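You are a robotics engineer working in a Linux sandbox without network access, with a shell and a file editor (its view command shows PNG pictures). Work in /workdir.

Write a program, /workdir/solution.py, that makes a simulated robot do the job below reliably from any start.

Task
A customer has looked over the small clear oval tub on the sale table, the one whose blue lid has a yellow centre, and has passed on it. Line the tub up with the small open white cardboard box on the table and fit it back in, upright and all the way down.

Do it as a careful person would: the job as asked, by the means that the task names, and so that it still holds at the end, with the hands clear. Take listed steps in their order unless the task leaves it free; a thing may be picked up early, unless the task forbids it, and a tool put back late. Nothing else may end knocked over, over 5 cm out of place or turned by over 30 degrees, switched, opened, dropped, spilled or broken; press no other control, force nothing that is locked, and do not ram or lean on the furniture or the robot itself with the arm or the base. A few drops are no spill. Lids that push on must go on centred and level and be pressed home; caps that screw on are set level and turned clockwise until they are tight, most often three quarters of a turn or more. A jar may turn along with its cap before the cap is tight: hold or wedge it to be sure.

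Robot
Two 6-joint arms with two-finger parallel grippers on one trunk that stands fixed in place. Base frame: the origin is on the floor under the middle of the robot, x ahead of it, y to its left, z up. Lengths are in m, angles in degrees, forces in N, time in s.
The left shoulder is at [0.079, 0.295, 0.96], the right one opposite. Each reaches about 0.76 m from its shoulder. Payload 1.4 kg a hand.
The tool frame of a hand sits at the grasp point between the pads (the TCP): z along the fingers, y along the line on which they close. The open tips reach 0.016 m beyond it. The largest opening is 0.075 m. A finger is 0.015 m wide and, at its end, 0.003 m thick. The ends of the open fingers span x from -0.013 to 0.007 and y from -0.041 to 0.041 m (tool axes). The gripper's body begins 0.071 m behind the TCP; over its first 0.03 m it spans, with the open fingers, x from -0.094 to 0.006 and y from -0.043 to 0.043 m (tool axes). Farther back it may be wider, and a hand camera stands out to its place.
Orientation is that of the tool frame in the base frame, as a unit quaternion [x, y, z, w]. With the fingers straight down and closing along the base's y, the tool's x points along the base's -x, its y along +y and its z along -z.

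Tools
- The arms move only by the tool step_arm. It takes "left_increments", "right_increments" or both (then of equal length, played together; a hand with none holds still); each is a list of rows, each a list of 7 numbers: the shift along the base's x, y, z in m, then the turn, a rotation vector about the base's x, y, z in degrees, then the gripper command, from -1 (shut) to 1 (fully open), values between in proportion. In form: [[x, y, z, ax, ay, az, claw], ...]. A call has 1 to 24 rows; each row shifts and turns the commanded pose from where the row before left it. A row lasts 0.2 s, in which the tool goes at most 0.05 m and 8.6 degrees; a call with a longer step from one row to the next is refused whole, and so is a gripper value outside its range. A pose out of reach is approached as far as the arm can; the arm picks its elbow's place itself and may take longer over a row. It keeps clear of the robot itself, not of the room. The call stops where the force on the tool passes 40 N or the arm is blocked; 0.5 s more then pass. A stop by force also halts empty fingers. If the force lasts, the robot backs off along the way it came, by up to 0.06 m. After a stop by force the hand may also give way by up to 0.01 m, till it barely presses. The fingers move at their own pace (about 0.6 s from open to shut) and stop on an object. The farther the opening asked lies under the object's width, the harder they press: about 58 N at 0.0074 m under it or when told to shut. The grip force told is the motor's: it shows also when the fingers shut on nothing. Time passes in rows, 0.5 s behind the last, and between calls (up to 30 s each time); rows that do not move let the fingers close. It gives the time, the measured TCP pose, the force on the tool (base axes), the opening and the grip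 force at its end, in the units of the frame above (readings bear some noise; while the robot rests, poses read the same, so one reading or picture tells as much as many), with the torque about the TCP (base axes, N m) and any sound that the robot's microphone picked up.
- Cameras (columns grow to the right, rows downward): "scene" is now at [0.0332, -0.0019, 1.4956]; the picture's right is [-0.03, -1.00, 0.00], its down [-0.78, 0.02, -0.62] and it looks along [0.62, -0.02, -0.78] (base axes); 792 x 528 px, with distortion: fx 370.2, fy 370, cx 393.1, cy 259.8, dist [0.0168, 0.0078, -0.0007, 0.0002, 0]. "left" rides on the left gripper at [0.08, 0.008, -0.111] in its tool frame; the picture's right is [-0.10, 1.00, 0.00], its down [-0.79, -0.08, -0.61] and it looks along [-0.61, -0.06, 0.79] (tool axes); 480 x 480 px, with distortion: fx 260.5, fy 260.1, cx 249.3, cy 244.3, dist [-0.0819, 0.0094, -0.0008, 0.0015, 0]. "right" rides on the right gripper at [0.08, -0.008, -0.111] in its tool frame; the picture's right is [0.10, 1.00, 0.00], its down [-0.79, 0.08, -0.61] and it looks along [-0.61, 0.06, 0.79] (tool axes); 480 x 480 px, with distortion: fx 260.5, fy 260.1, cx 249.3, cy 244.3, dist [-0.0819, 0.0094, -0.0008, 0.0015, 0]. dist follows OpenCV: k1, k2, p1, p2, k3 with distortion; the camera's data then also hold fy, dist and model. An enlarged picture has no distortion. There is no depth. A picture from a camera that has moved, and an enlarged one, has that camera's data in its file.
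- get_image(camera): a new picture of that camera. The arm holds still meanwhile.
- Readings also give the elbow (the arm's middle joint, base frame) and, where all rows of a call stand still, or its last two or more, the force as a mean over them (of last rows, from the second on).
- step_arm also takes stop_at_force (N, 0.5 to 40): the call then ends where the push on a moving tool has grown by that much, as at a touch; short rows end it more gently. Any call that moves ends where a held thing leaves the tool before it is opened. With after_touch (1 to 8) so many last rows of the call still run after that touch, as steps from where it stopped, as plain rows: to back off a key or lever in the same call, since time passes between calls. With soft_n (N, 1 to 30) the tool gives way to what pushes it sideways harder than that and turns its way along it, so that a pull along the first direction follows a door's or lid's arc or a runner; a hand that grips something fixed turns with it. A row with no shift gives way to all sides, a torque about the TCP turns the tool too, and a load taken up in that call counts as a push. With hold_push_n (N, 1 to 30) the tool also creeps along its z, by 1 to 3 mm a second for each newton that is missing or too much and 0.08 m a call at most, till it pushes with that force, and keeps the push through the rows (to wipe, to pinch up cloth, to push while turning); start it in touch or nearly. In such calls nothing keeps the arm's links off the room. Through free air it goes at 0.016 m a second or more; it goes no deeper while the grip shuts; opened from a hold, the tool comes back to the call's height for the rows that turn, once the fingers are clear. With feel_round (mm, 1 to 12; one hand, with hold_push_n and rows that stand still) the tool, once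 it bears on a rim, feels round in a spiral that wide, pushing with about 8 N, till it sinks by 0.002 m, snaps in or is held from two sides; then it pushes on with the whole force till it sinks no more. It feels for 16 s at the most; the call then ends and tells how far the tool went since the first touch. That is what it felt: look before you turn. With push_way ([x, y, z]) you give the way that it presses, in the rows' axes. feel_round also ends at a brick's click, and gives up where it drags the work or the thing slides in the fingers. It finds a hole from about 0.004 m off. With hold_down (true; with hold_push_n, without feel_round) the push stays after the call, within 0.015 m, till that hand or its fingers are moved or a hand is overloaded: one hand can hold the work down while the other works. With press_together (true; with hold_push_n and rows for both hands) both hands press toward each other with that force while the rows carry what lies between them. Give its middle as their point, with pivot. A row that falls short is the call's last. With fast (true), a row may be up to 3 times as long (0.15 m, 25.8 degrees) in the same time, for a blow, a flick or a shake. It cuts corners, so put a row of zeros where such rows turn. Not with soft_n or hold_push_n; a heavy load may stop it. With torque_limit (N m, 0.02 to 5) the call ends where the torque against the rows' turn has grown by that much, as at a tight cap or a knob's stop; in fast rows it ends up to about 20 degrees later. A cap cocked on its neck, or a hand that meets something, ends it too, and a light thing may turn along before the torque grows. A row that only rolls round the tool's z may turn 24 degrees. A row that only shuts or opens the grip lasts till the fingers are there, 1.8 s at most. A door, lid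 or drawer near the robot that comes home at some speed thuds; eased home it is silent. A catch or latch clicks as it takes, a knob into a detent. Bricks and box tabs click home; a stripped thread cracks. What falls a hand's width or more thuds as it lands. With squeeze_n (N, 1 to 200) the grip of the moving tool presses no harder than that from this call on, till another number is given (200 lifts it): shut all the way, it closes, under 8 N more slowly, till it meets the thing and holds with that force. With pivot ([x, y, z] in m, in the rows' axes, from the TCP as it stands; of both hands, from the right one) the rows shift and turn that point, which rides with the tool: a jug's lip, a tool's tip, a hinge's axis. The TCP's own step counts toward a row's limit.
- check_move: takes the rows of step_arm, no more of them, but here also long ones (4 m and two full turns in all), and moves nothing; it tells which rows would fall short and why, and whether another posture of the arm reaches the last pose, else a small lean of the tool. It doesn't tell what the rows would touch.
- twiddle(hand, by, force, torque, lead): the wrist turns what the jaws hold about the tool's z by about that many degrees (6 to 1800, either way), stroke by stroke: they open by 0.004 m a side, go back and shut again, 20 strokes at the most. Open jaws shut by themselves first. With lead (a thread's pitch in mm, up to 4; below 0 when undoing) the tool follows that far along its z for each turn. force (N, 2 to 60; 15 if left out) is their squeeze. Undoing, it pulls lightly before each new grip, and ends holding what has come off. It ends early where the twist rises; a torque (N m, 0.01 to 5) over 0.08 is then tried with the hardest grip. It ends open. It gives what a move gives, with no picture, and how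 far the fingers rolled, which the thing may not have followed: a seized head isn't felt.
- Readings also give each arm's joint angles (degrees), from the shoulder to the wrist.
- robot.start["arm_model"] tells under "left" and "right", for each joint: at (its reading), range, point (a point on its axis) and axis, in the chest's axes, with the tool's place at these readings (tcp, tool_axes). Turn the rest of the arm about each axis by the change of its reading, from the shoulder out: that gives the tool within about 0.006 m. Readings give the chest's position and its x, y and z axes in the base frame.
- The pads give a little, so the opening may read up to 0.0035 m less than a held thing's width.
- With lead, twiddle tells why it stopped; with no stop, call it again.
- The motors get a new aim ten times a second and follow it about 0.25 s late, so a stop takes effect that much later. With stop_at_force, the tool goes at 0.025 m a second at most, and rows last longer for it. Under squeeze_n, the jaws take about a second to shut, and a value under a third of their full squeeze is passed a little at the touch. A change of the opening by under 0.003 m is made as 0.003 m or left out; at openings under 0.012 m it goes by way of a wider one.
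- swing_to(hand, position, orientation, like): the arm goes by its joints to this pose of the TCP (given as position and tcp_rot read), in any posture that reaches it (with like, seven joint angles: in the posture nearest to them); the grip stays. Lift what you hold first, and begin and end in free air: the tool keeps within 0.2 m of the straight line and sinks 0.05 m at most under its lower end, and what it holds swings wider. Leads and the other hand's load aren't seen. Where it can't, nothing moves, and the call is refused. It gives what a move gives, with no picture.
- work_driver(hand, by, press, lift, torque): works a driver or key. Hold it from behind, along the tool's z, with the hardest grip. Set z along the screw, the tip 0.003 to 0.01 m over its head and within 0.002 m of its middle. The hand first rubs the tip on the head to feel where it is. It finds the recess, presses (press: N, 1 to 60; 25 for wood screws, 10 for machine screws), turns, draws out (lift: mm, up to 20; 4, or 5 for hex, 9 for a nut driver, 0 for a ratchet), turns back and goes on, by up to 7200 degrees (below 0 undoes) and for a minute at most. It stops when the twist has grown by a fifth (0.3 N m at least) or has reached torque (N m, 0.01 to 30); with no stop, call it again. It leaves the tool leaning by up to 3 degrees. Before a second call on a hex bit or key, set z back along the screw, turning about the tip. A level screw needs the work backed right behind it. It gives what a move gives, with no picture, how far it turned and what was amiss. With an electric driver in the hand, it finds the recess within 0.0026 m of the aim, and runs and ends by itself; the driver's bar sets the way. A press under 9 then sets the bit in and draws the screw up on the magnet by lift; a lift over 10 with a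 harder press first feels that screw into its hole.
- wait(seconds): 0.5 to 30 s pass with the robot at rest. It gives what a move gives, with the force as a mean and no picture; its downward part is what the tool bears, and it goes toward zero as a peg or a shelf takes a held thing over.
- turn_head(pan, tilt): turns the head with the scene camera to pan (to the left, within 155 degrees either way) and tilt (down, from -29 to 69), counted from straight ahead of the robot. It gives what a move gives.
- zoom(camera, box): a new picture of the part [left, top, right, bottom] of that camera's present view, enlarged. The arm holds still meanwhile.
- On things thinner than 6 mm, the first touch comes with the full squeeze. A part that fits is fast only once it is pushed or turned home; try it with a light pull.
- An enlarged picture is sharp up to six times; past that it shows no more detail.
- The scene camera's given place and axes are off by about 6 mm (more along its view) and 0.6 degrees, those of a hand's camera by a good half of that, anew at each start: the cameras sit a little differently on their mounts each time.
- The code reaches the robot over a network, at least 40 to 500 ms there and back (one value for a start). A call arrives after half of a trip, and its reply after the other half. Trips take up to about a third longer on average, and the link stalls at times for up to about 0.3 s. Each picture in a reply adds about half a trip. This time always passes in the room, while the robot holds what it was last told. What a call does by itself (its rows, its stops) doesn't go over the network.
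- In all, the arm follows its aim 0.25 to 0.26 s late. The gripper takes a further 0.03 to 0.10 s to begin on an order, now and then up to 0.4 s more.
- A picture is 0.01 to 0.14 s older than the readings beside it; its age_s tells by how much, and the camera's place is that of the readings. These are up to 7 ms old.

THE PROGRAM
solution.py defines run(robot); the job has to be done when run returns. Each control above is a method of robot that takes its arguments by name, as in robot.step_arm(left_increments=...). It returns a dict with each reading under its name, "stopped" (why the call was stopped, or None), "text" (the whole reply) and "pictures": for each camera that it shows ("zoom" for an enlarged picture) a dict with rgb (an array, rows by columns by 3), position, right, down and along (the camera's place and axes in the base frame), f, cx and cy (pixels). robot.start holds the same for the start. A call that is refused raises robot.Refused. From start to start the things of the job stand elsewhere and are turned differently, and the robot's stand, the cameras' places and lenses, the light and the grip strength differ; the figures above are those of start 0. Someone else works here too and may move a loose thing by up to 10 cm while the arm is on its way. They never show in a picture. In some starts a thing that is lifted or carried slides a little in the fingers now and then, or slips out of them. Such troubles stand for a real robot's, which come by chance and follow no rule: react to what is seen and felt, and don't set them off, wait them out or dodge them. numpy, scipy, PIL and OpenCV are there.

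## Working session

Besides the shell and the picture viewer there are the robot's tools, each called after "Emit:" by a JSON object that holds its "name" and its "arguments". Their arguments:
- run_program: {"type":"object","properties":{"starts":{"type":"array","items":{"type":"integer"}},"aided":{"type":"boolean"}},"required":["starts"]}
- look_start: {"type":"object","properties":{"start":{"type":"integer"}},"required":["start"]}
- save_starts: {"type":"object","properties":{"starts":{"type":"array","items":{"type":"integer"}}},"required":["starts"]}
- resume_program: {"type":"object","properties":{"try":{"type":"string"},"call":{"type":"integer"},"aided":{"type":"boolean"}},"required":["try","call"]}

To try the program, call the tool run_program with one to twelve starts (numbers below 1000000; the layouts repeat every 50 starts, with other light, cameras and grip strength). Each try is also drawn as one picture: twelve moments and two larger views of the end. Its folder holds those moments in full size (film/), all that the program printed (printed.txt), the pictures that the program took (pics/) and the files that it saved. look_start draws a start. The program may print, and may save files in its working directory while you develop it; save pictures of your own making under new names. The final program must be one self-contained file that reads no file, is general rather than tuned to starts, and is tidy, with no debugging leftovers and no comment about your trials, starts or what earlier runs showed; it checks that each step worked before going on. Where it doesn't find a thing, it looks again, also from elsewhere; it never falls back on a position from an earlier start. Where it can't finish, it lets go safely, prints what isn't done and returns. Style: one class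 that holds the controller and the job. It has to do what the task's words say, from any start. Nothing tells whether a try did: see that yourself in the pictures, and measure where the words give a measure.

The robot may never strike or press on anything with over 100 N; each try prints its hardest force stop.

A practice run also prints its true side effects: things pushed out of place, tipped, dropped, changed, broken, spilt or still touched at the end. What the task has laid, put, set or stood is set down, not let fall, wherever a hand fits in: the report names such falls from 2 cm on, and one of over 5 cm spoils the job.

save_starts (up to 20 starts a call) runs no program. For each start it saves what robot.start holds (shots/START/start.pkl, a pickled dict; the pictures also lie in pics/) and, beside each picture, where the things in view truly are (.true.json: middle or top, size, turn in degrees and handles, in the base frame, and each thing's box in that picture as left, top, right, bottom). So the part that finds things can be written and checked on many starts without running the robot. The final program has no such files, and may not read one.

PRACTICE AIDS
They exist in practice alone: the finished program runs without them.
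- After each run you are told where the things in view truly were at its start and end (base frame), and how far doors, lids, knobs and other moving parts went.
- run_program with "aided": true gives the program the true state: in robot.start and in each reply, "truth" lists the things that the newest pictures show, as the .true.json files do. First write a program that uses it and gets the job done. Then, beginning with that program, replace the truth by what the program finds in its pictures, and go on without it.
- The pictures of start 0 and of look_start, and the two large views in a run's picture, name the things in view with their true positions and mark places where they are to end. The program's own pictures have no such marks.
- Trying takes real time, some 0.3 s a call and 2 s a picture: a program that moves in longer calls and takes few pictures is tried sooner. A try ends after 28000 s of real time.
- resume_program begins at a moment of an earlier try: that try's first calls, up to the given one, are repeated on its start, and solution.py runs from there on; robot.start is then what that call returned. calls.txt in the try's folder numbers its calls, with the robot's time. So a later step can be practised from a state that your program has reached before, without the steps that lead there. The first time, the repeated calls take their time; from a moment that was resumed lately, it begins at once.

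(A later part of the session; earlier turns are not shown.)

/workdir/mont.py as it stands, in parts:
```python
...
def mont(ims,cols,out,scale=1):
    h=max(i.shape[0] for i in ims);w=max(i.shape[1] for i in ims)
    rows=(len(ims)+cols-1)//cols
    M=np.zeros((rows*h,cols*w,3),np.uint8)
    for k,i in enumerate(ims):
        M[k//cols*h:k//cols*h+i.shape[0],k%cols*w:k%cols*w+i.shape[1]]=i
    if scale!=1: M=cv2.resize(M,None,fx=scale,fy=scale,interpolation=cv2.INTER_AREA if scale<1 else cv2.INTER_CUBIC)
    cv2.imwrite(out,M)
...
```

View /workdir/v/a.png

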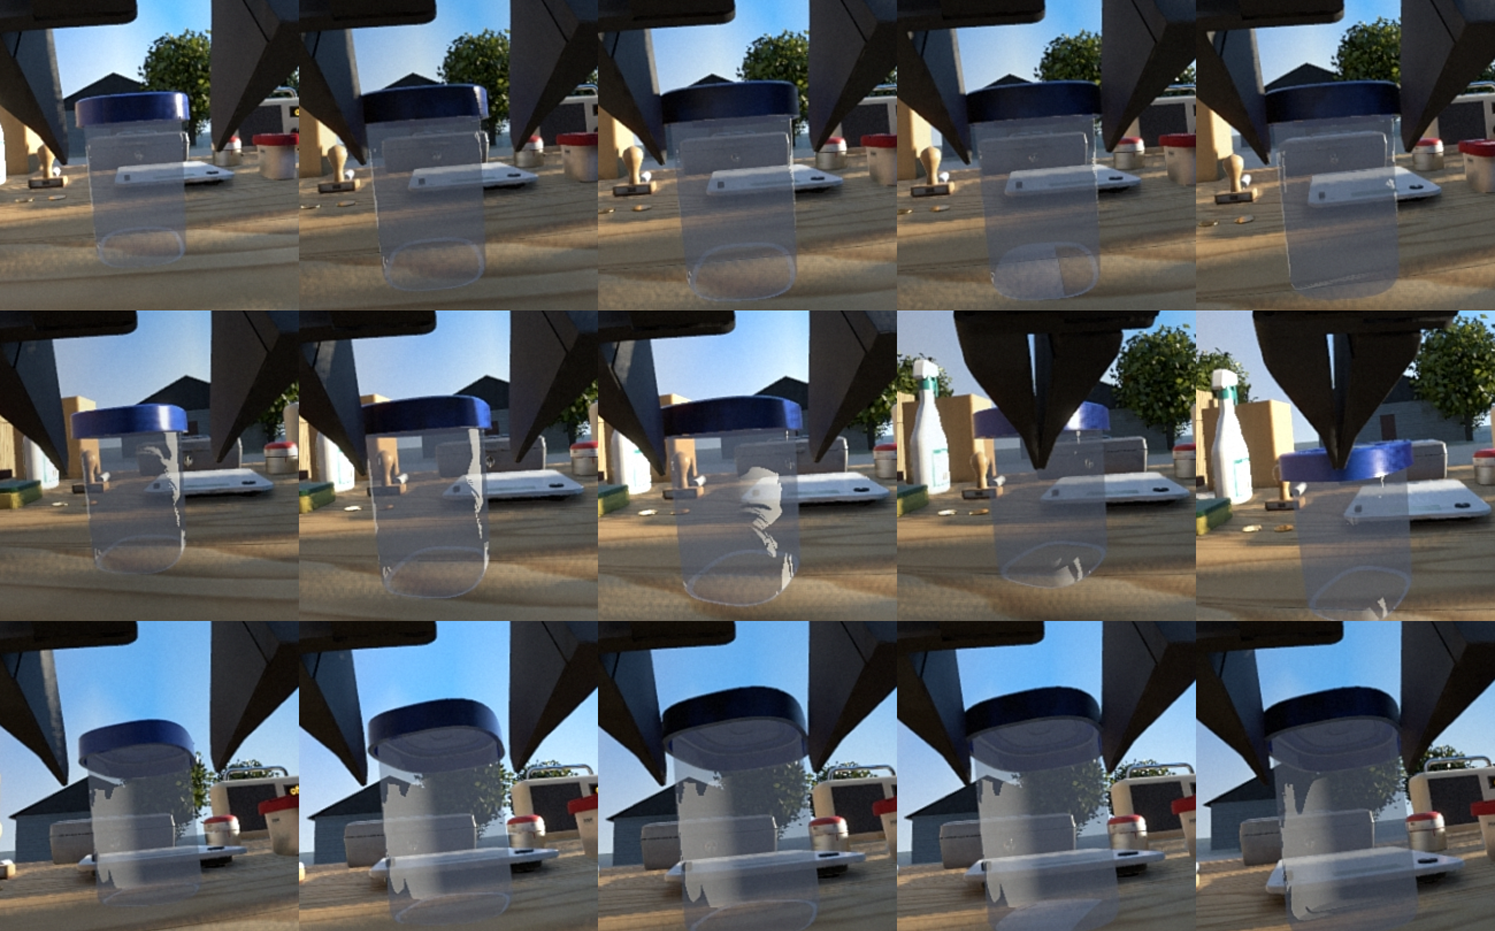

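```bash
cd /workdir; ls; ls src runs; cat src/a_geom.py
```

```text
aik.py
base.py
fitlid0.py
kin.py
ls.py
mont.py
pics
reach.py
runs
shots
solution.py
src
start0
t1.py
t2.py
t3.py
t4.py
v
vis.py
runs:
003_start3
004_start3
005_start3
007_start0
007_start10
007_start17
007_start23
007_start4
007_start7
008_start19

src:
a_geom.py
b_vis.py
exp1.py
"""Fit the clear oval tub, upright and lined up, into the small white cardboard box.

The lid is a little wider than the open fingers, so the tub is taken end-on: the hand
leans forward and pinches the lid's two long sides just short of their widest place.
The scene camera finds the things; the working hand's own camera measures them, which
also takes out the difference between the hand's read and true pose.
"""
from itertools import product
from types import SimpleNamespace

import cv2
import numpy as np
from scipy.spatial.transform import Rotation

UP = np.array([0.0, 0.0, 1.0])
HANDS = {"left": 1, "right": -1}

# The things, in metres. Sizes are half-lengths along the long, short and upright axes.
TABLE_Z = 0.80
LID = np.array([0.0495, 0.038, 0.008])
LID_DISC = 0.0176
LID_RISE = 0.096
TUB_TOP, TUB_FOOT = (0.044, 0.034), (0.041, 0.031)
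BOX = np.array([0.075, 0.0425, 0.0275])
BOX_WALL, BOX_FLOOR = 0.003, 0.004

# The gripper, in its tool frame: the finger plate's leading edge, from the tip upward.
FINGER_EDGE = np.array([[-0.004, 0.0, 0.015], [-0.042, 0.0, -0.018]])
MOUNT_SHIFTS = np.arange(-0.012, 0.012, 0.0002)


# ---------------------------------------------------------------- geometry

def unit(a):
    return a / (np.linalg.norm(a, axis=-1, keepdims=True) + 1e-12)


def ramp(x, zero, one):
    return np.clip((x - zero) / (one - zero), 0, 1)


def wrap(angle, period=180):
    return (angle + period / 2) % period - period / 2


def about_z(angle):
    c, s = np.cos(np.radians(angle)), np.sin(np.radians(angle))
    return np.array([[c, -s, 0], [s, c, 0], [0, 0, 1]])


def yaw_of(vector):
    return np.degrees(np.arctan2(vector[1], vector[0]))


def lean_of(R):
    return np.degrees(np.arccos(np.clip(R[2, 2], -1, 1)))


def turn_between(A, B):
    """The rotation vector, in degrees about the base's axes, that takes A to B."""
    return Rotation.from_matrix(B @ A.T).as_rotvec(degrees=True)


def tool_axes(heading, tilt):
    """Fingers leaning by `tilt` from straight down toward `heading`, closing level."""
    c, s = np.cos(np.radians(tilt)), np.sin(np.radians(tilt))
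    return about_z(heading) @ np.array([[-c, 0, s], [0, 1, 0], [-s, 0, -c]])


def oval(a, b, power=2.9, n=64):
    """Points, tangents and outward normals of a rounded oval."""
    t = np.linspace(0, 2 * np.pi, n, endpoint=False)
    r = (abs(np.cos(t)) ** power + abs(np.sin(t)) ** power) ** (-1 / power)
    ring = np.c_[a * r * np.cos(t), b * r * np.sin(t), 0 * t]
    tangent = unit(np.roll(ring, -1, 0) - np.roll(ring, 1, 0))
    return ring, tangent, np.cross(tangent, UP)


def shoulder(hand):
    return np.array([0.06, 0.3 * HANDS[hand], 0.96])


def reach_slack(hand, p, R):
    """How far a pose lies inside the arm's reach, in m; a joint's degree counts 2 mm."""
    upper, fore, wrist = 0.264, 0.2522, 0.0706
    d = p - 0.1665 * R[:, 2] - 0.0439 * R[:, 0] - shoulder(hand)
    ahead = unit(d * [1, 1, 0])
    pitch = np.arctan2(-R[2, 2], R[:, 2] @ ahead)
    r, h = d @ ahead - 0.02 - wrist * np.cos(pitch), d[2] + wrist * np.sin(pitch)
    span = np.hypot(r, h)
    if span >= upper + fore or span < 0.05:
        return min(upper + fore - span, span - 0.05)
    rise = np.arctan2(h, r) + np.arccos((upper**2 + span**2 - fore**2) / (2 * upper * span))
    elbow = np.arccos((span**2 - upper**2 - fore**2) / (2 * upper * fore)) + 0.24
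    swivel = np.cos(pitch) * UP + np.sin(pitch) * ahead
    joints = np.degrees([elbow, pitch + rise - elbow,
                         np.arcsin(R[1, 2] * ahead[0] - R[0, 2] * ahead[1]),
                         np.arctan2(R[:, 1] @ swivel, -R[:, 0] @ swivel)])
    return min(upper + fore - span, 0.002 * ([175, 88, 88, 118] - abs(joints)).min())


def grip_offset(skew, tilt, width=0.0735, bite=0.011):
    """From the lid's middle to the TCP, in level axes that point along the hand's heading.

    The heading lies `skew` degrees off the lid's long axis. The fingers' leading edges
    stand where the lid is `width` across and meet its skirt `bite` above their tips.
    """
    ring = oval(*LID[:2], n=720)[0] @ about_z(-skew).T
    ring = ring[np.argsort(ring[:, 0])]
    low, high = np.minimum.accumulate(ring[:, 1]), np.maximum.accumulate(ring[:, 1])
    i = np.argmax(high - low >= width)
    edge = FINGER_EDGE[0] + bite * unit(FINGER_EDGE[1] - FINGER_EDGE[0])
    return np.array([ring[i, 0], (low[i] + high[i]) / 2, -LID[2]]) - tool_axes(0, tilt) @ edge
```

```bash
cd /workdir; cat src/b_vis.py
```

```text
# ---------------------------------------------------------------- pictures

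def make_view(picture):
    f = picture["f"]
    axes = np.array([picture["right"], picture["down"], picture["along"]]).T
    return SimpleNamespace(
        pos=np.array(picture["position"], float), axes=Rotation.from_matrix(axes).as_matrix(),
        f=f, dist=np.array(picture.get("dist", np.zeros(5)), float),
        K=np.array([[f, 0, picture["cx"]], [0, picture.get("fy", f), picture["cy"]], [0, 0, 1]]),
        rgb=cv2.GaussianBlur(picture["rgb"].astype(np.float32), (0, 0), 0.8),
        size=np.array(picture["rgb"].shape[1::-1]),
        hidden=np.zeros(picture["rgb"].shape[:2], np.float32))


def project(view, points):
    d = (points - view.pos) @ view.axes
    z = np.maximum(d[..., 2], 1e-3)
    x, y = d[..., 0] / z, d[..., 1] / z
    k1, k2, p1, p2, _ = view.dist
    r = np.minimum(x * x + y * y, 3)
    gain = 1 + k1 * r + k2 * r * r
    xy = np.stack([x * gain + 2 * p1 * x * y + p2 * (r + 2 * x * x),
                   y * gain + 2 * p2 * x * y + p1 * (r + 2 * y * y)], -1)
    return xy * np.diag(view.K)[:2] + view.K[:2, 2]


def ray(view, uv):
    xy = cv2.undistortPoints(np.array(uv, float).reshape(1, 1, 2), view.K, view.dist)[0, 0]
    return unit(view.axes @ [*xy, 1])


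def on_level(view, uv, z):
    way = ray(view, uv)
    return view.pos + way * (z - view.pos[2]) / way[2]


def sample(image, uv):
    grid = uv.reshape(-1, uv.shape[-2], 2).astype(np.float32)
    out = cv2.remap(image, grid, None, cv2.INTER_LINEAR, borderMode=cv2.BORDER_REPLICATE)
    return out.reshape(uv.shape[:-1] + image.shape[2:])


def shows(view, uv):
    return (uv > 2).all(-1) & (uv < view.size - 3).all(-1) & (sample(view.hidden, uv) < 0.5)


def hide(view, points, margin=2):
    """Mark the convex outline of these points as covering what lies behind it."""
    hull = cv2.convexHull(np.clip(project(view, points), -2000, 3000).astype(np.int32))
    cv2.fillConvexPoly(view.hidden, hull, 1)
    cv2.polylines(view.hidden, [hull], True, 1, 2 * margin)


def blueness(c):
    return np.log((c[..., 2] + 6) / (c[..., :2].max(-1) + 6))


def yellowness(c):
    return np.log((c[..., :2].min(-1) + 6) / (c[..., 2] + 6))


def warmth(c):
    return np.log((c[..., 0] + 6) / (c[..., 2] + 6))


def lightness(c):
    return np.log(c.sum(-1) + 18)


def finger_evidence(view, p, R, opening):
    """Edge strength along both fingers' leading edges for each sideways mount shift."""
    line = np.linspace(*FINGER_EDGE, 24)[5:]
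    rows = []
    for side in (1, -1):
        points = line + (side * opening / 2 + MOUNT_SHIFTS)[:, None, None] * [0, 1, 0]
        a, b = (lightness(sample(view.rgb, project(view, (points + [0, d, 0]) @ R.T + p)))
                for d in (-0.0005, 0.0005))
        rows.append(abs(np.clip(a - b, -0.3, 0.3).mean(1)))
    return np.array(rows)


def mount_shift(evidence):
    """How far sideways the fingers appear from where the camera's given place puts them."""
    gap = MOUNT_SHIFTS[:, None] - MOUNT_SHIFTS
    score = (evidence[0][:, None] + evidence[1]) * (abs(gap - 0.003) < 0.005)
    return MOUNT_SHIFTS[list(np.unravel_index(score.argmax(), score.shape))].mean()


# ---------------------------------------------------------------- outline models
# A shape gives its edges as seen from an eye in its own frame (points, tangents, outward
# hints, kinds) and rates how well the colours inside and outside an edge suit its kind.

def join_edges(parts):
    columns = [np.concatenate([np.broadcast_to(part[i], part[0].shape) for part in parts])
               for i in range(3)]
    return (*columns, np.concatenate([np.full(len(part[0]), part[3]) for part in parts]))


def lid_edges(eye):
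    ring, tangent, normal = oval(*LID[:2])
    facing = (normal * unit((eye - ring) * [1, 1, 0])).sum(1)
    near = facing > 0.1
    top = facing < -0.1 if eye[2] > LID[2] else near
    parts = [(ring[near] - LID[2] * UP, tangent[near], -UP, "outline"),
             (ring[top] + LID[2] * UP, tangent[top], UP, "outline")]
    for i in np.nonzero(facing * np.roll(facing, -1) < 0)[0]:
        j = (i + 1) % len(ring)
        point = ring[i] + (ring[j] - ring[i]) * facing[i] / (facing[i] - facing[j])
        parts.append((point + np.linspace(-0.006, 0.006, 7)[:, None] * UP, UP, normal[i], "side"))
    if unit(eye)[2] > 0.2:
        ring, tangent, normal = oval(LID_DISC, LID_DISC, 2, 24)
        parts.append((ring + LID[2] * UP, tangent, normal, "disc"))
    return join_edges(parts)


def lid_match(inner, outer, kind):
    outline = ramp(blueness(inner) - blueness(outer), 0.05, 0.3) * ramp(blueness(inner), 0.05, 0.25)
    disc = ramp(yellowness(inner) - yellowness(outer), 0.1, 0.5) * ramp(yellowness(inner), -0.1, 0.1)
    glossy = 0.6 * ramp(np.linalg.norm(np.log((inner + 10) / (outer + 10)), axis=-1), 0.1, 0.5)
    return np.where(kind == "disc", disc, np.maximum(outline, glossy * (kind == "side")))


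def box_edges(eye):
    sides = np.array([[1.0, 0, 0], [0, 1, 0], [-1, 0, 0], [0, -1, 0]])
    front = sides @ eye > abs(sides) @ BOX
    top = BOX[2] * UP
    parts = []
    for i, out in enumerate(sides):
        along = sides[(i + 1) % 4]
        depth, length = abs(out) @ BOX, abs(along) @ BOX
        line = np.arange(0.005 - length, length - 0.004, 0.005)[:, None] * along + depth * out
        if front[i]:
            parts += [(line - top, along, -UP, "outline"),
                      (line - BOX_WALL * out + top, along, -out, "near rim")]
        else:
            parts += [(line + top, along, out, "outline"),
                      (line - BOX_WALL * out + top, along, -out, "far rim")]
        if front[i] != front[(i + 1) % 4]:
            corner = depth * out + length * along + np.linspace(-0.023, 0.023, 10)[:, None] * UP
            parts.append((corner, UP, along if front[i] else out, "outline"))
    return join_edges(parts)


def box_match(inner, outer, kind):
    outline = ramp(warmth(outer) - warmth(inner), 0.03, 0.25) * ramp(warmth(inner), 0.6, 0.4)
    rim = (ramp(lightness(inner) - lightness(outer), 0.02, 0.2)
           * ramp(np.maximum(warmth(inner), warmth(outer)), 0.5, 0.3))
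    return np.where(kind == "outline", outline, rim * np.where(kind == "near rim", 1, 0.6))


LID_SHAPE = SimpleNamespace(edges=lid_edges, match=lid_match)
BOX_SHAPE = SimpleNamespace(edges=box_edges, match=box_match)


def outline_in(view, shape, p, R):
    """The shape's edge points in space, their pixels, outward pixel normals and kinds."""
    points, tangents, hints, kind = shape.edges((view.pos - p) @ R)
    points = points @ R.T + p
    uv = project(view, points)
    normal = unit((project(view, points + 1e-3 * tangents @ R.T) - uv)[:, ::-1] * [1, -1])
    outward = project(view, points + 1e-3 * hints @ R.T) - uv
    return points, uv, normal * np.sign((outward * normal).sum(1))[:, None], kind


def seek(view, shape, p, R, span):
    """Slide and scale the outline over the picture; gives the place that suits it best."""
    _, uv, normal, kind = outline_in(view, shape, p, R)
    distance = np.linalg.norm(p - view.pos)
    scale, middle = view.f / distance, project(view, p)
    gap = max(2.0, 0.003 * scale) * normal
    steps = np.arange(-span, span, 0.002) * scale
    shifts = np.stack(np.meshgrid(steps, steps), -1).reshape(-1, 1, 2)
    found = []
    for size in (0.92, 1.0, 1.08):
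        at = middle + (uv - middle) * size + shifts
        seen = shows(view, at)
        match = shape.match(sample(view.rgb, at - gap), sample(view.rgb, at + gap), kind)
        score = (match * seen).sum(1) / (seen.sum(1) + 0.25 * len(uv))
        found.append((score.max(), size, *(middle + shifts[score.argmax(), 0])))
    _, size, *pixel = max(found)
    return view.pos + ray(view, pixel) * distance / size


def align(view, shape, p, R, shift=0.02, turn=3.0, first=0.005):
    """Pull the outline onto the picture's edges, within a leeway of `shift` and `turn`."""
    p0, R0 = p, R
    prior = 1 / np.r_[shift * np.ones(3), np.radians(turn) * np.ones(3)] ** 2
    scale = view.f / np.linalg.norm(p - view.pos)
    for width in np.geomspace(first, 0.0005, 7):
        sigma = max(1.0, width * scale)
        points, uv, normal, kind = outline_in(view, shape, p, R)
        steps = np.arange(-4 * sigma - 2, 4 * sigma + 2.1, 0.5)
        line, across = uv[:, None] + steps[:, None] * normal[:, None], normal[:, None]
        gap = max(1.3, 0.001 * scale) * across
        slope = np.linalg.norm(sample(view.rgb, line + 0.6 * across)
                               - sample(view.rgb, line - 0.6 * across), axis=2)
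        crest = (slope >= np.roll(slope, 1, 1)) & (slope >= np.roll(slope, -1, 1))
        match = shape.match(sample(view.rgb, line - gap), sample(view.rgb, line + gap), kind[:, None])
        match = match * crest * ramp(slope, 1, 8) * shows(view, line)
        seen = shows(view, uv)
        motions = [*np.eye(3), *(np.cross(axis, points - p) for axis in np.eye(3))]
        J = np.stack([((project(view, points + 1e-4 * m) - uv) * normal).sum(1) / 1e-4
                      for m in motions], 1)
        drift, x = np.r_[p - p0, np.radians(turn_between(R0, R))], np.zeros(6)
        for _ in range(6):
            pull = match * np.exp(-0.5 * ((steps - (J @ x)[:, None]) / sigma) ** 2)
            mass = pull.sum(1)
            weight = seen * mass / (mass + 0.2) / (2 * sigma**2)
            x = np.linalg.solve(J.T @ (J * weight[:, None]) + np.diag(prior),
                                J.T @ (weight * (pull @ steps) / (mass + 1e-9)) - prior * drift)
        p, R = p + x[:3], Rotation.from_rotvec(x[3:]).as_matrix() @ R
    score = (seen * np.minimum(mass / 0.5, 1)).sum() / max(seen.sum(), 0.4 * len(seen))
    return SimpleNamespace(p=p, R=R, yaw=yaw_of(R[:, 0]), score=score)
```

```bash
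cd /workdir; cat src/exp1.py; cat reach.py mont.py t2.py
```

```text
import pickle,sys
class Job:
    def __init__(s,robot):
        s.robot=robot; s.now=dict(robot.start); s.claw={h:1 for h in HANDS}; s.twist={h:np.eye(3) for h in HANDS}
        s.aim={h:s.read(h) for h in HANDS}; s.mount={}; s.evidence={}; s.log=[]; s.T={}
        for h in HANDS:
            p,R=s.read(h); v=make_view(robot.start['pictures'][h]); s.mount[h]=((v.pos-p)@R,R.T@v.axes); s.evidence[h]=finger_evidence(v,p,R,.075)
        s.note(robot.start)
    def note(s,o):
        s.now.update(o); s.log.append(o); s.T.update({t['name']:t for t in o.get('truth',[])}); return o
    def read(s,h): return np.array(s.now[h+'_position']),Rotation.from_quat(s.now[h+'_tcp_rot']).as_matrix()
    def pose(s,h):
        p,R=s.read(h); return p,R@s.twist[h]
    def send(s,h,p,R,step,**kw):
        p0,R0=s.aim[h]; d,w=p-p0,turn_between(R0,R)
        n=int(np.ceil(max(np.linalg.norm(d)/step,np.linalg.norm(w)/min(7,step*300),1)))
        rows=[[*(d/n),*(w/n),s.claw[h]]]*n
        for i in range(0,n,24): o=s.note(s.robot.step_arm(**{h+'_increments':rows[i:i+24]},**kw))
        s.aim[h]=(p,R); q,Q=s.read(h)
        if o['stopped'] or np.linalg.norm(q-p)>.02 or np.linalg.norm(turn_between(Q,R))>4: print('rebase',o['stopped'],q-p); s.aim[h]=(q,Q)
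    def go(s,h,p,R,step=.03,tries=0):
        R=R@s.twist[h].T; s.send(h,p,R,step)
        for _ in range(tries):
            e=p-s.read(h)[0]
            if np.linalg.norm(e)<.0012: break
            s.send(h,s.aim[h][0]+e,R,.005)
    def view(s,h):
        v=make_view(s.note(s.robot.get_image(camera=h))['pictures'][h]); mp,mR=s.mount[h]
        R=v.axes@mR.T; p=v.pos-R@mp
        if s.claw[h]>0: s.evidence[h]+=finger_evidence(v,p,R,.075)
        R=R@s.twist[h]; v.pos=p+R@(mp-[0,mount_shift(s.evidence[h]),0]); v.axes=R@mR; v.tcp=p; v.tool=R
        return v
    def tt(s):
        t=s.T['oval tub']; l=s.T['oval tub lid']; return f"{t['centre']} {t['yaw']} tilt {t['tilt']} lid {l['centre']}"
    def trial(s,h,skew,tilt,force):
        t=s.T['oval tub']; lid=np.array(t['centre'])+[0,0,.046]; yaw=wrap(t['yaw']); az=yaw+skew; u=about_z(az)[:,0]
        print('--- skew',skew,'tilt',tilt,'force',force,s.tt())
        s.go(h,lid-.07*u+.08*UP,tool_axes(az,55)); v=s.view(h)
        f=align(v,LID_SHAPE,seek(v,LID_SHAPE,lid,about_z(yaw),.04),about_z(yaw))
        E=about_z(yaw)@f.R.T; s.twist[h]=s.twist[h]@v.tool.T@E@v.tool; seen=v.tcp+E@(f.p-v.tcp)
        print(' look',((seen-lid)*1e3).round(1),turn_between(np.eye(3),s.twist[h]).round(1),round(f.score,2),mount_shift(s.evidence[h]).round(4))
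        R=tool_axes(az,tilt); off=about_z(az)@grip_offset(skew,tilt)
        s.go(h,seen+off-.05*u+.05*UP,R); s.go(h,seen+off-.05*u,R,.015,2); v=s.view(h)
        f=align(v,LID_SHAPE,seen,about_z(yaw),.006,1.5,.003); print(' near',((f.p-seen)@about_z(az)*1e3).round(1),turn_between(about_z(yaw),f.R).round(1),round(f.score,2))
        seen=f.p
        s.go(h,seen+off-.018*u,R,.008,3); s.view(h); print(' mid ',s.tt())
        s.send(h,s.aim[h][0]+.018*u,s.aim[h][1],.004); s.view(h); print(' in  ',s.tt(),((s.read(h)[0]-seen-off)@about_z(az)*1e3).round(1))
        s.claw[h]=-1; s.note(s.robot.step_arm(**{h+'_increments':[[0]*6+[-1]]},squeeze_n=force)); s.view(h); print(' shut',s.tt(),s.now[h+'_grip_width'],s.now[h+'_grasp_force'])
        p=s.read(h)[0]; s.go(h,p+.04*UP,R,.008); s.view(h); print(' up  ',s.tt(),s.now[h+'_grip_width'])
        s.go(h,p+.04*UP+[0,.05,0],R,.025); s.go(h,p+.04*UP,R,.025); s.note(s.robot.wait(seconds=5)); s.view(h); print(' wait',s.tt(),s.now[h+'_grip_width'])
        s.go(h,p,R,.006,1); s.claw[h]=1; s.note(s.robot.step_arm(**{h+'_increments':[[0]*6+[1]]})); s.view(h); print(' open',s.tt())
        s.go(h,p-.045*u+.01*UP,R,.008); s.go(h,p-.05*u+.07*UP,R); s.view(h)
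def run(robot):
    sys.stdout=open('out.txt','w',buffering=1)
    j=Job(robot); j.go('right',np.array([.27,-.38,1.02]),tool_axes(0,0))
    try:
        for a in [(0,55,15),(20,55,15),(-30,55,15),(0,70,15),(20,70,15),(0,80,15),(-20,80,15),(30,75,15),(0,55,35),(-40,55,15)]: j.trial('left',*a)
    finally: pickle.dump(j.log,open('log.pkl','wb'))
import numpy as np, json, pickle
from kin import *
def aik(side,p,R):
    """analytic; returns q(deg) and stretch slack (m)"""
    sg=1 if side=='left' else -1
    z=R[:,2]; w=p-0.1665*z-0.0439*R[:,0]     # point on joint-5 axis
    d=w-np.array([.06,.3*sg,.96]); psi=np.arctan2(d[1],d[0])
    e=np.array([np.cos(psi),np.sin(psi),0]); n=np.array([-e[1],e[0],0])
    out=np.arcsin(np.clip(z@n,-1,1)); pitch=np.arctan2(-z[2],z@e)   # down from horizontal
    r=np.hypot(d[0],d[1])-.02-.0706*np.cos(pitch); h=d[2]+.0706*np.sin(pitch)
    L1,L2=.264,np.hypot(.06,.245); D=np.hypot(r,h)
    slack=L1+L2-D
    if slack<0: return None,slack
    el=np.arctan2(h,r)+np.arccos((L1*L1+D*D-L2*L2)/(2*L1*D))
    bend=np.pi-np.arccos((L1*L1+L2*L2-D*D)/(2*L1*L2))
    q2=90-np.degrees(el); q3=np.degrees(bend+np.arctan2(.06,.245)); q4=90+np.degrees(pitch)-q2-q3
    ax5=np.cos(pitch)*np.array([0,0,1.])+np.sin(pitch)*e
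    q6=np.degrees(np.arctan2(R[:,1]@ax5,-R[:,0]@ax5))
    return np.array([-sg*np.degrees(psi),q2,q3,q4,90+sg*np.degrees(out),q6]),slack
def slack(side,p,R):
    q,s=aik(side,p,R)
    if q is None: return s
    m=min(88-abs(q[3]),88-abs(q[4]-90),118-abs(q[5]),175-q[2])
    return min(s,m*.002)
def layout(s):
    T={}
    for c in('scene','left','right'):
        for t in json.load(open(f'shots/{s}/pics/000_{c}.true.json'))['things']: T[t['name']]=t
    return T.get('oval tub'),T.get('small cardboard tray')
if __name__=='__main__':
    d=pickle.load(open('shots/0/start.pkl','rb'))
    for side,p,az,t in(('left',[.5,.1,.88],-70,55),('right',[.5,-.1,.88],70,65)):
        a=Arm(d,side);print(np.degrees(a.ik(np.array(p),tool(az,t))[0]).round(1),aik(side,np.array(p),tool(az,t)))
    def best(c,ax,tilt,offs,slides,side):
        b=-1
        for f in(0,180):
            for o in offs:
                for sl in slides:
                    u=np.array([np.cos(np.radians(ax+f)),np.sin(np.radians(ax+f)),0]);a=np.radians(ax+f+o)
                    p=np.array([c[0],c[1],.89])+sl*u-.024*np.array([np.cos(a),np.sin(a),0])
                    b=max(b,min(slack(side,p+[0,0,dz],tool(ax+f+o,tilt)) for dz in(0,.07)))
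        return int(b*1000)
    for s in range(30):
        t,b=layout(s)
        if b is None: continue
        w=lambda a:(a+90)%180-90
        print(f"{s:2d} tub {t['centre'][:2]} {w(t['yaw']):4.0f}",*[f"{max(best(t['centre'],t['yaw'],ti,o,[0],h) for h in ('left','right')):4d}" for o in([0],[-15,0,15]) for ti in(55,70,82)],
         f"| box {b['centre'][:2]} {w(b['yaw']+90):4.0f}",*[' '+h[0]+''.join(f"{best(b['centre'],b['yaw']+90,ti,o,[-.015,0,.015],h):4d}" for o in([0],[-15,0,15]) for ti in(55,70,82)) for h in ('left','right')])
import cv2,numpy as np,sys
def mont(ims,cols,out,scale=1):
    h=max(i.shape[0] for i in ims);w=max(i.shape[1] for i in ims)
    rows=(len(ims)+cols-1)//cols
    M=np.zeros((rows*h,cols*w,3),np.uint8)
    for k,i in enumerate(ims):
        M[k//cols*h:k//cols*h+i.shape[0],k%cols*w:k%cols*w+i.shape[1]]=i
    if scale!=1: M=cv2.resize(M,None,fx=scale,fy=scale,interpolation=cv2.INTER_AREA if scale<1 else cv2.INTER_CUBIC)
    cv2.imwrite(out,M)
if __name__=='__main__':
    for a in (1,7):
        mont([cv2.imread(f'shots/{s}/pics/000_scene.png') for s in range(a,a+6)],2,f'v/m{a}.png')
import pickle,glob
from vis import *
from mont import mont
from reach import layout
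np.set_printoptions(suppress=True,linewidth=200)
ims=[]
for d in sorted(glob.glob('runs/007*')):
    s=int(d.split('start')[1]); tub,box=layout(s); st={}; print(d); nz=0
    lp,lR=np.array(tub['centre'])+[0,0,.046],rz(tub['yaw']); bp,bR=np.array(box['centre'])+[0,0,.0005],rz(box['yaw']+90)
    for n,o in pickle.load(open(d+'/log.pkl','rb')):
        st={**st,**o}
        for cam,c in o.get('pictures',{}).items():
            if cam=='scene': continue
            v=View(c)
            for nm,sh,p,R in(('lid',Lid,lp,lR),('box',Box,bp,bR)):
                u=v.project(p)
                if not(100<u[0]<v.w-100 and 20<u[1]<v.h-20) or (cam!='zoom' and np.linalg.norm(p-v.pos)>.3): continue
                dbg=[]; q,Q,g,sd=align(v,sh,seek(v,sh,p,R,.04),R,dbg=dbg)
                if cam=='zoom':
                    if c['f']<2000: continue
                    print(' ',cam,nm,np.round((q-p)*1e3),np.round(Rot.from_matrix(Q@R.T).as_rotvec(degrees=True),1),round(g,2)); continue
                E=R@Q.T; tp=np.array(st[cam+'_position']); tR=Rot.from_quat(st[cam+'_tcp_rot']).as_matrix()
                print(' ',cam[0],nm,'tcp err',np.round((p+E@(tp-q)-tp)*1e3),'rot',np.round(Rot.from_matrix(E).as_rotvec(degrees=True),1),round(g,2),np.round(sd[3:]*57,1),np.round(np.delete(st[cam+'_joint angles'],2)))
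                im=draw(dbg[0]); x0=int(np.clip(u[0]*2-200,0,560)); y0=int(np.clip(u[1]*2-150,0,660)); ims.append(im[y0:y0+300,x0:x0+400][::-1,::-1])
mont(ims[::3][:12],4,'v/a.png')
```

View /workdir/start0/pics/000_scene.png

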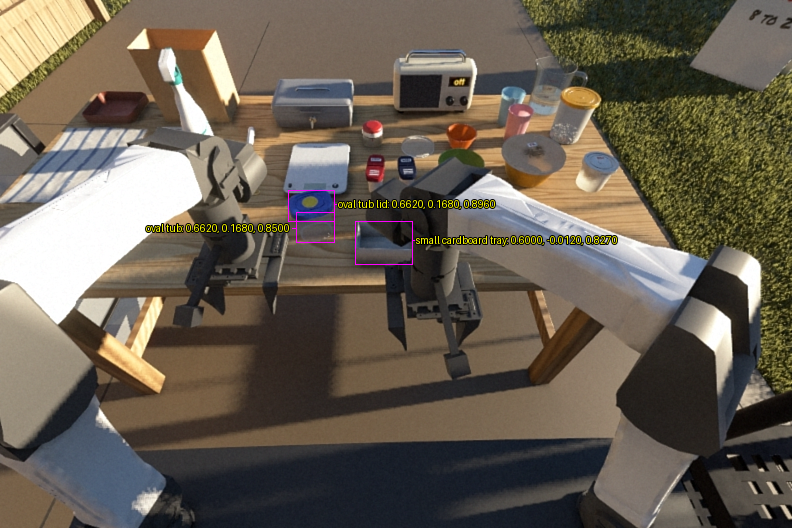

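```bash
cd /workdir; python reach.py; cat shots/0/pics/000_scene.true.json | head -c 3000; ls runs/007_start0 runs/007_start0/pics
```

```text
[ 13.4  28.7 104.    9.1  46.9 -41. ] (array([ 13.36445103,  29.35025578, 103.62929997,   8.87335847,
        46.83144128,  41.05748778]), np.float64(0.15069019576438591))
[ 10.9  28.5 112.3  -8.6  38.9 -35.3] (array([ 10.84685052,  29.23424274, 111.7884497 ,  -8.73825068,
        38.91284784, -35.28446563]), np.float64(0.17753379051520757))
 0 tub [0.662, 0.168]  -70  -24   11   31   21   67   63 | box [0.6, -0.012]   87  l -48 -20  15   2  45  54  r -22  10  31  25  69  63
 1 tub [0.608, 0.202]   83  -81  -45  -17  -25  -12   16 | box [0.559, 0.005]  -68  l  75  86  76 104 117  76  r -80 -84-103 -22   3  18
 2 tub [0.676, 0.228]  -25   63  115   74   73  115   86 | box [0.613, 0.054]   86  l -60 -42 -19  -5  33  38  r -41  -2  31   1  47  72
 3 tub [0.538, 0.176]    1  108   82   39  111   94   76 | box [0.535, -0.034]   51  l -96-107-125 -38 -24  -9  r 128 109  58 132 109  75
 4 tub [0.669, 0.065]  -54   10   59   88   34   85   88 | box [0.594, -0.11]   11  l -40   1  33  -2  45  74  r 133 105  58 134 116  66
 5 tub [0.635, 0.224]   57  -17    7   17   34   60   45 | box [0.581, -0.208]   62  l-184-170-152-128 -92 -59  r  73  55  40 103  85  70
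 6 tub [0.618, 0.157]  -37   98  114   64  112  114   73 | box [0.59, 0.001]    0  l  68 102  84  89 119  84  r  67 102  84  88 118  84
 7 tub [0.508, 0.266]   71   16   17   46   69   39   59 | box [0.526, -0.023]    5  l  80  80  70 111 115  70  r 121 111  61 132 111  65
 8 tub [0.588, 0.094]  -76   29   51   34   73   78   67 | box [0.609, -0.193]  -76  l -60 -13  14 -35  13  42  r -80 -92-108 -23 -12  -6
 9 tub [0.682, 0.056]  -80  -73  -38   -3  -27   16   46 | box [0.544, -0.098]  -84  l  14  58  62  49  98  89  r  -2   1  -1  54  46  27
10 tub [0.527, 0.172]   50   52   85   83   80   85   90 | box [0.565, -0.101]  -13  l  43  93  92  60 113  92  r 105  90  71 132 105  71
11 tub [0.614, 0.106]   60   -4   44   74    9   61   92 | box [0.584, -0.148]  -30  l  20  71  88  23  75  91  r  79  67  54 110  99  66
12 tub [0.644, 0.056]  -11   58  111   74   62  115   85 | box [0.643, -0.207]  -44  l -55  -4  24 -55  -4  24  r  17  54  41  61  85  76
13 tub [0.553, 0.162]  -13  113   86   37  119   92   46 | box [0.561, -0.078]   24  l -44 -14  21   5  48  59  r 133  99  51 133 104  55
14 tub [0.723, 0.11]   54  -90  -42  -14  -77  -27    1 | box [0.556, -0.104]   89  l -21  19  44  20  67  81  r  11  31  14  65  55  39
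15 tub [0.527, 0.069]   54   89  113   65   97  113   78 | box [0.621, -0.214]   75  l-170-139-105-120 -79 -50  r -13  10  16  40  59  44
16 tub [0.618, 0.199]   66  -51  -15   13    5   35   31 | box [0.525, -0.208]   36  l-185-191-211-126-102 -70  r 111  85  43 111  85  62
17 tub [0.493, 0.139]  -70   80   53   35  102   82   51 | box [0.593, -0.019]  -33  l  86 114  73  86 118  78  r -21   8  27  28  67  58
19 tub [0.61, 0.145]    0  110  107   58  118  107   71 | box [0.56, -0.238]  -12  l -59 -13  15 -34  15  44  r 123  96  45 123  96  61
20 tub [0.539, 0.231]    1  100   73   32  109   84   42 | box [0.588, -0.123]  -88  l -45  -3  27  -6  40  69  r -30 -21 -23  25  47  29
21 tub [0.5, 0.092]  -24  100   73   31  105   79   43 | box [0.652, -0.161]   88  l-129 -90 -59 -87 -42 -14  r -80 -72 -73 -23  11  29
22 tub [0.72, 0.03]   73  -99  -57  -28  -65  -18    9 | box [0.639, -0.134]  -64  l -32  15  44 -14  36  65  r -94 -96-114 -35  -8  20
23 tub [0.548, 0.213]   37   84   59   70  108   90   73 | box [0.639, 0.025]   14  l  15  62  75  45  96  89  r  39  91  92  47 100  94
24 tub [0.516, 0.013]  -83   65   55   40  103   85   70 | box [0.611, -0.182]   81  l-125 -90 -56 -80 -36  -7  r -19  -1  13  34  54  38
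25 tub [0.546, 0.26]   62   45   36   35   78   51   41 | box [0.61, -0.168]  -81  l -61 -16  11 -31  17  46  r -80 -91-108 -23  -8   7
26 tub [0.655, -0.052]   28   50  103   76   50  103   83 | box [0.503, -0.136]   68  l -65 -41  -9 -10  28  45  r  85  60  45 109  91  50
27 tub [0.614, -0.052]   12   81  114   66   86  114   92 | box [0.527, -0.183]   -9  l  -5  40  70  21  71  91  r 114  88  43 114  88  62
28 tub [0.554, 0.2]   21  108   90   57  114   90   76 | box [0.55, -0.06]   50  l-121-132-150 -63 -48 -30  r 123 111  60 133 111  70
29 tub [0.526, 0.208]  -27   99   73   33  109   87   48 | box [0.642, 0.016]   54  l-134-136-153 -76 -47 -12  r  26  76  94  44  96  94
{"time_s": 0.0, "things": [{"name": "oval tub", "centre": [0.662, 0.168, 0.85], "size": [0.088, 0.068, 0.1], "yaw": -70.0, "tilt": 0, "foot_top_z": [0.8, 0.9], "box": [296, 212, 334, 242]}, {"name": "oval tub lid", "centre": [0.662, 0.168, 0.896], "size": [0.099, 0.076, 0.016], "yaw": -70.0, "tilt": 0, "foot_top_z": [0.888, 0.904], "box": [288, 190, 334, 221]}, {"name": "small cardboard tray", "centre": [0.6, -0.012, 0.827], "size": [0.085, 0.15, 0.055], "yaw": 177.0, "tilt": 0, "foot_top_z": [0.8, 0.855], "box": [355, 221, 412, 264]}]}runs/007_start0:
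calls.txt
film
film.png
log.pkl
out.txt
pics
printed.txt
solution.py

runs/007_start0/pics:
000_left.json
000_left.png
000_right.json
000_right.png
000_scene.json
000_scene.png
005_scene.json
005_scene.png
006_scene.json
006_scene.png
007_zoom.json
007_zoom.png
008_scene.json
008_scene.png
009_zoom.json
009_zoom.png
010_zoom.json
010_zoom.png
014_left.json
014_left.png
016_left.json
016_left.png
020_left.json
020_left.png
022_left.json
022_left.png
028_right.json
028_right.png
031_right.json
031_right.png
```

```bash
cd /workdir; ls runs/008_start19/pics | head -30; python -c "
import cv2
from mont import mont
import glob
fs=sorted(glob.glob('runs/008_start19/pics/*left.png'))
ims=[cv2.imread(f)[::-1,::-1] for f in (fs[1],fs[2],fs[4],fs[6])]
mont(ims,2,'v/a.png',1.4)
"
```

```text
000_left.json
000_left.png
000_right.json
000_right.png
000_scene.json
000_scene.png
004_left.json
004_left.png
009_left.json
009_left.png
013_left.json
013_left.png
016_left.json
016_left.png
018_left.json
018_left.png
021_left.json
021_left.png
026_left.json
026_left.png
031_left.json
031_left.png
034_left.json
034_left.png
037_left.json
037_left.png
042_left.json
042_left.png
045_left.json
045_left.png
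```

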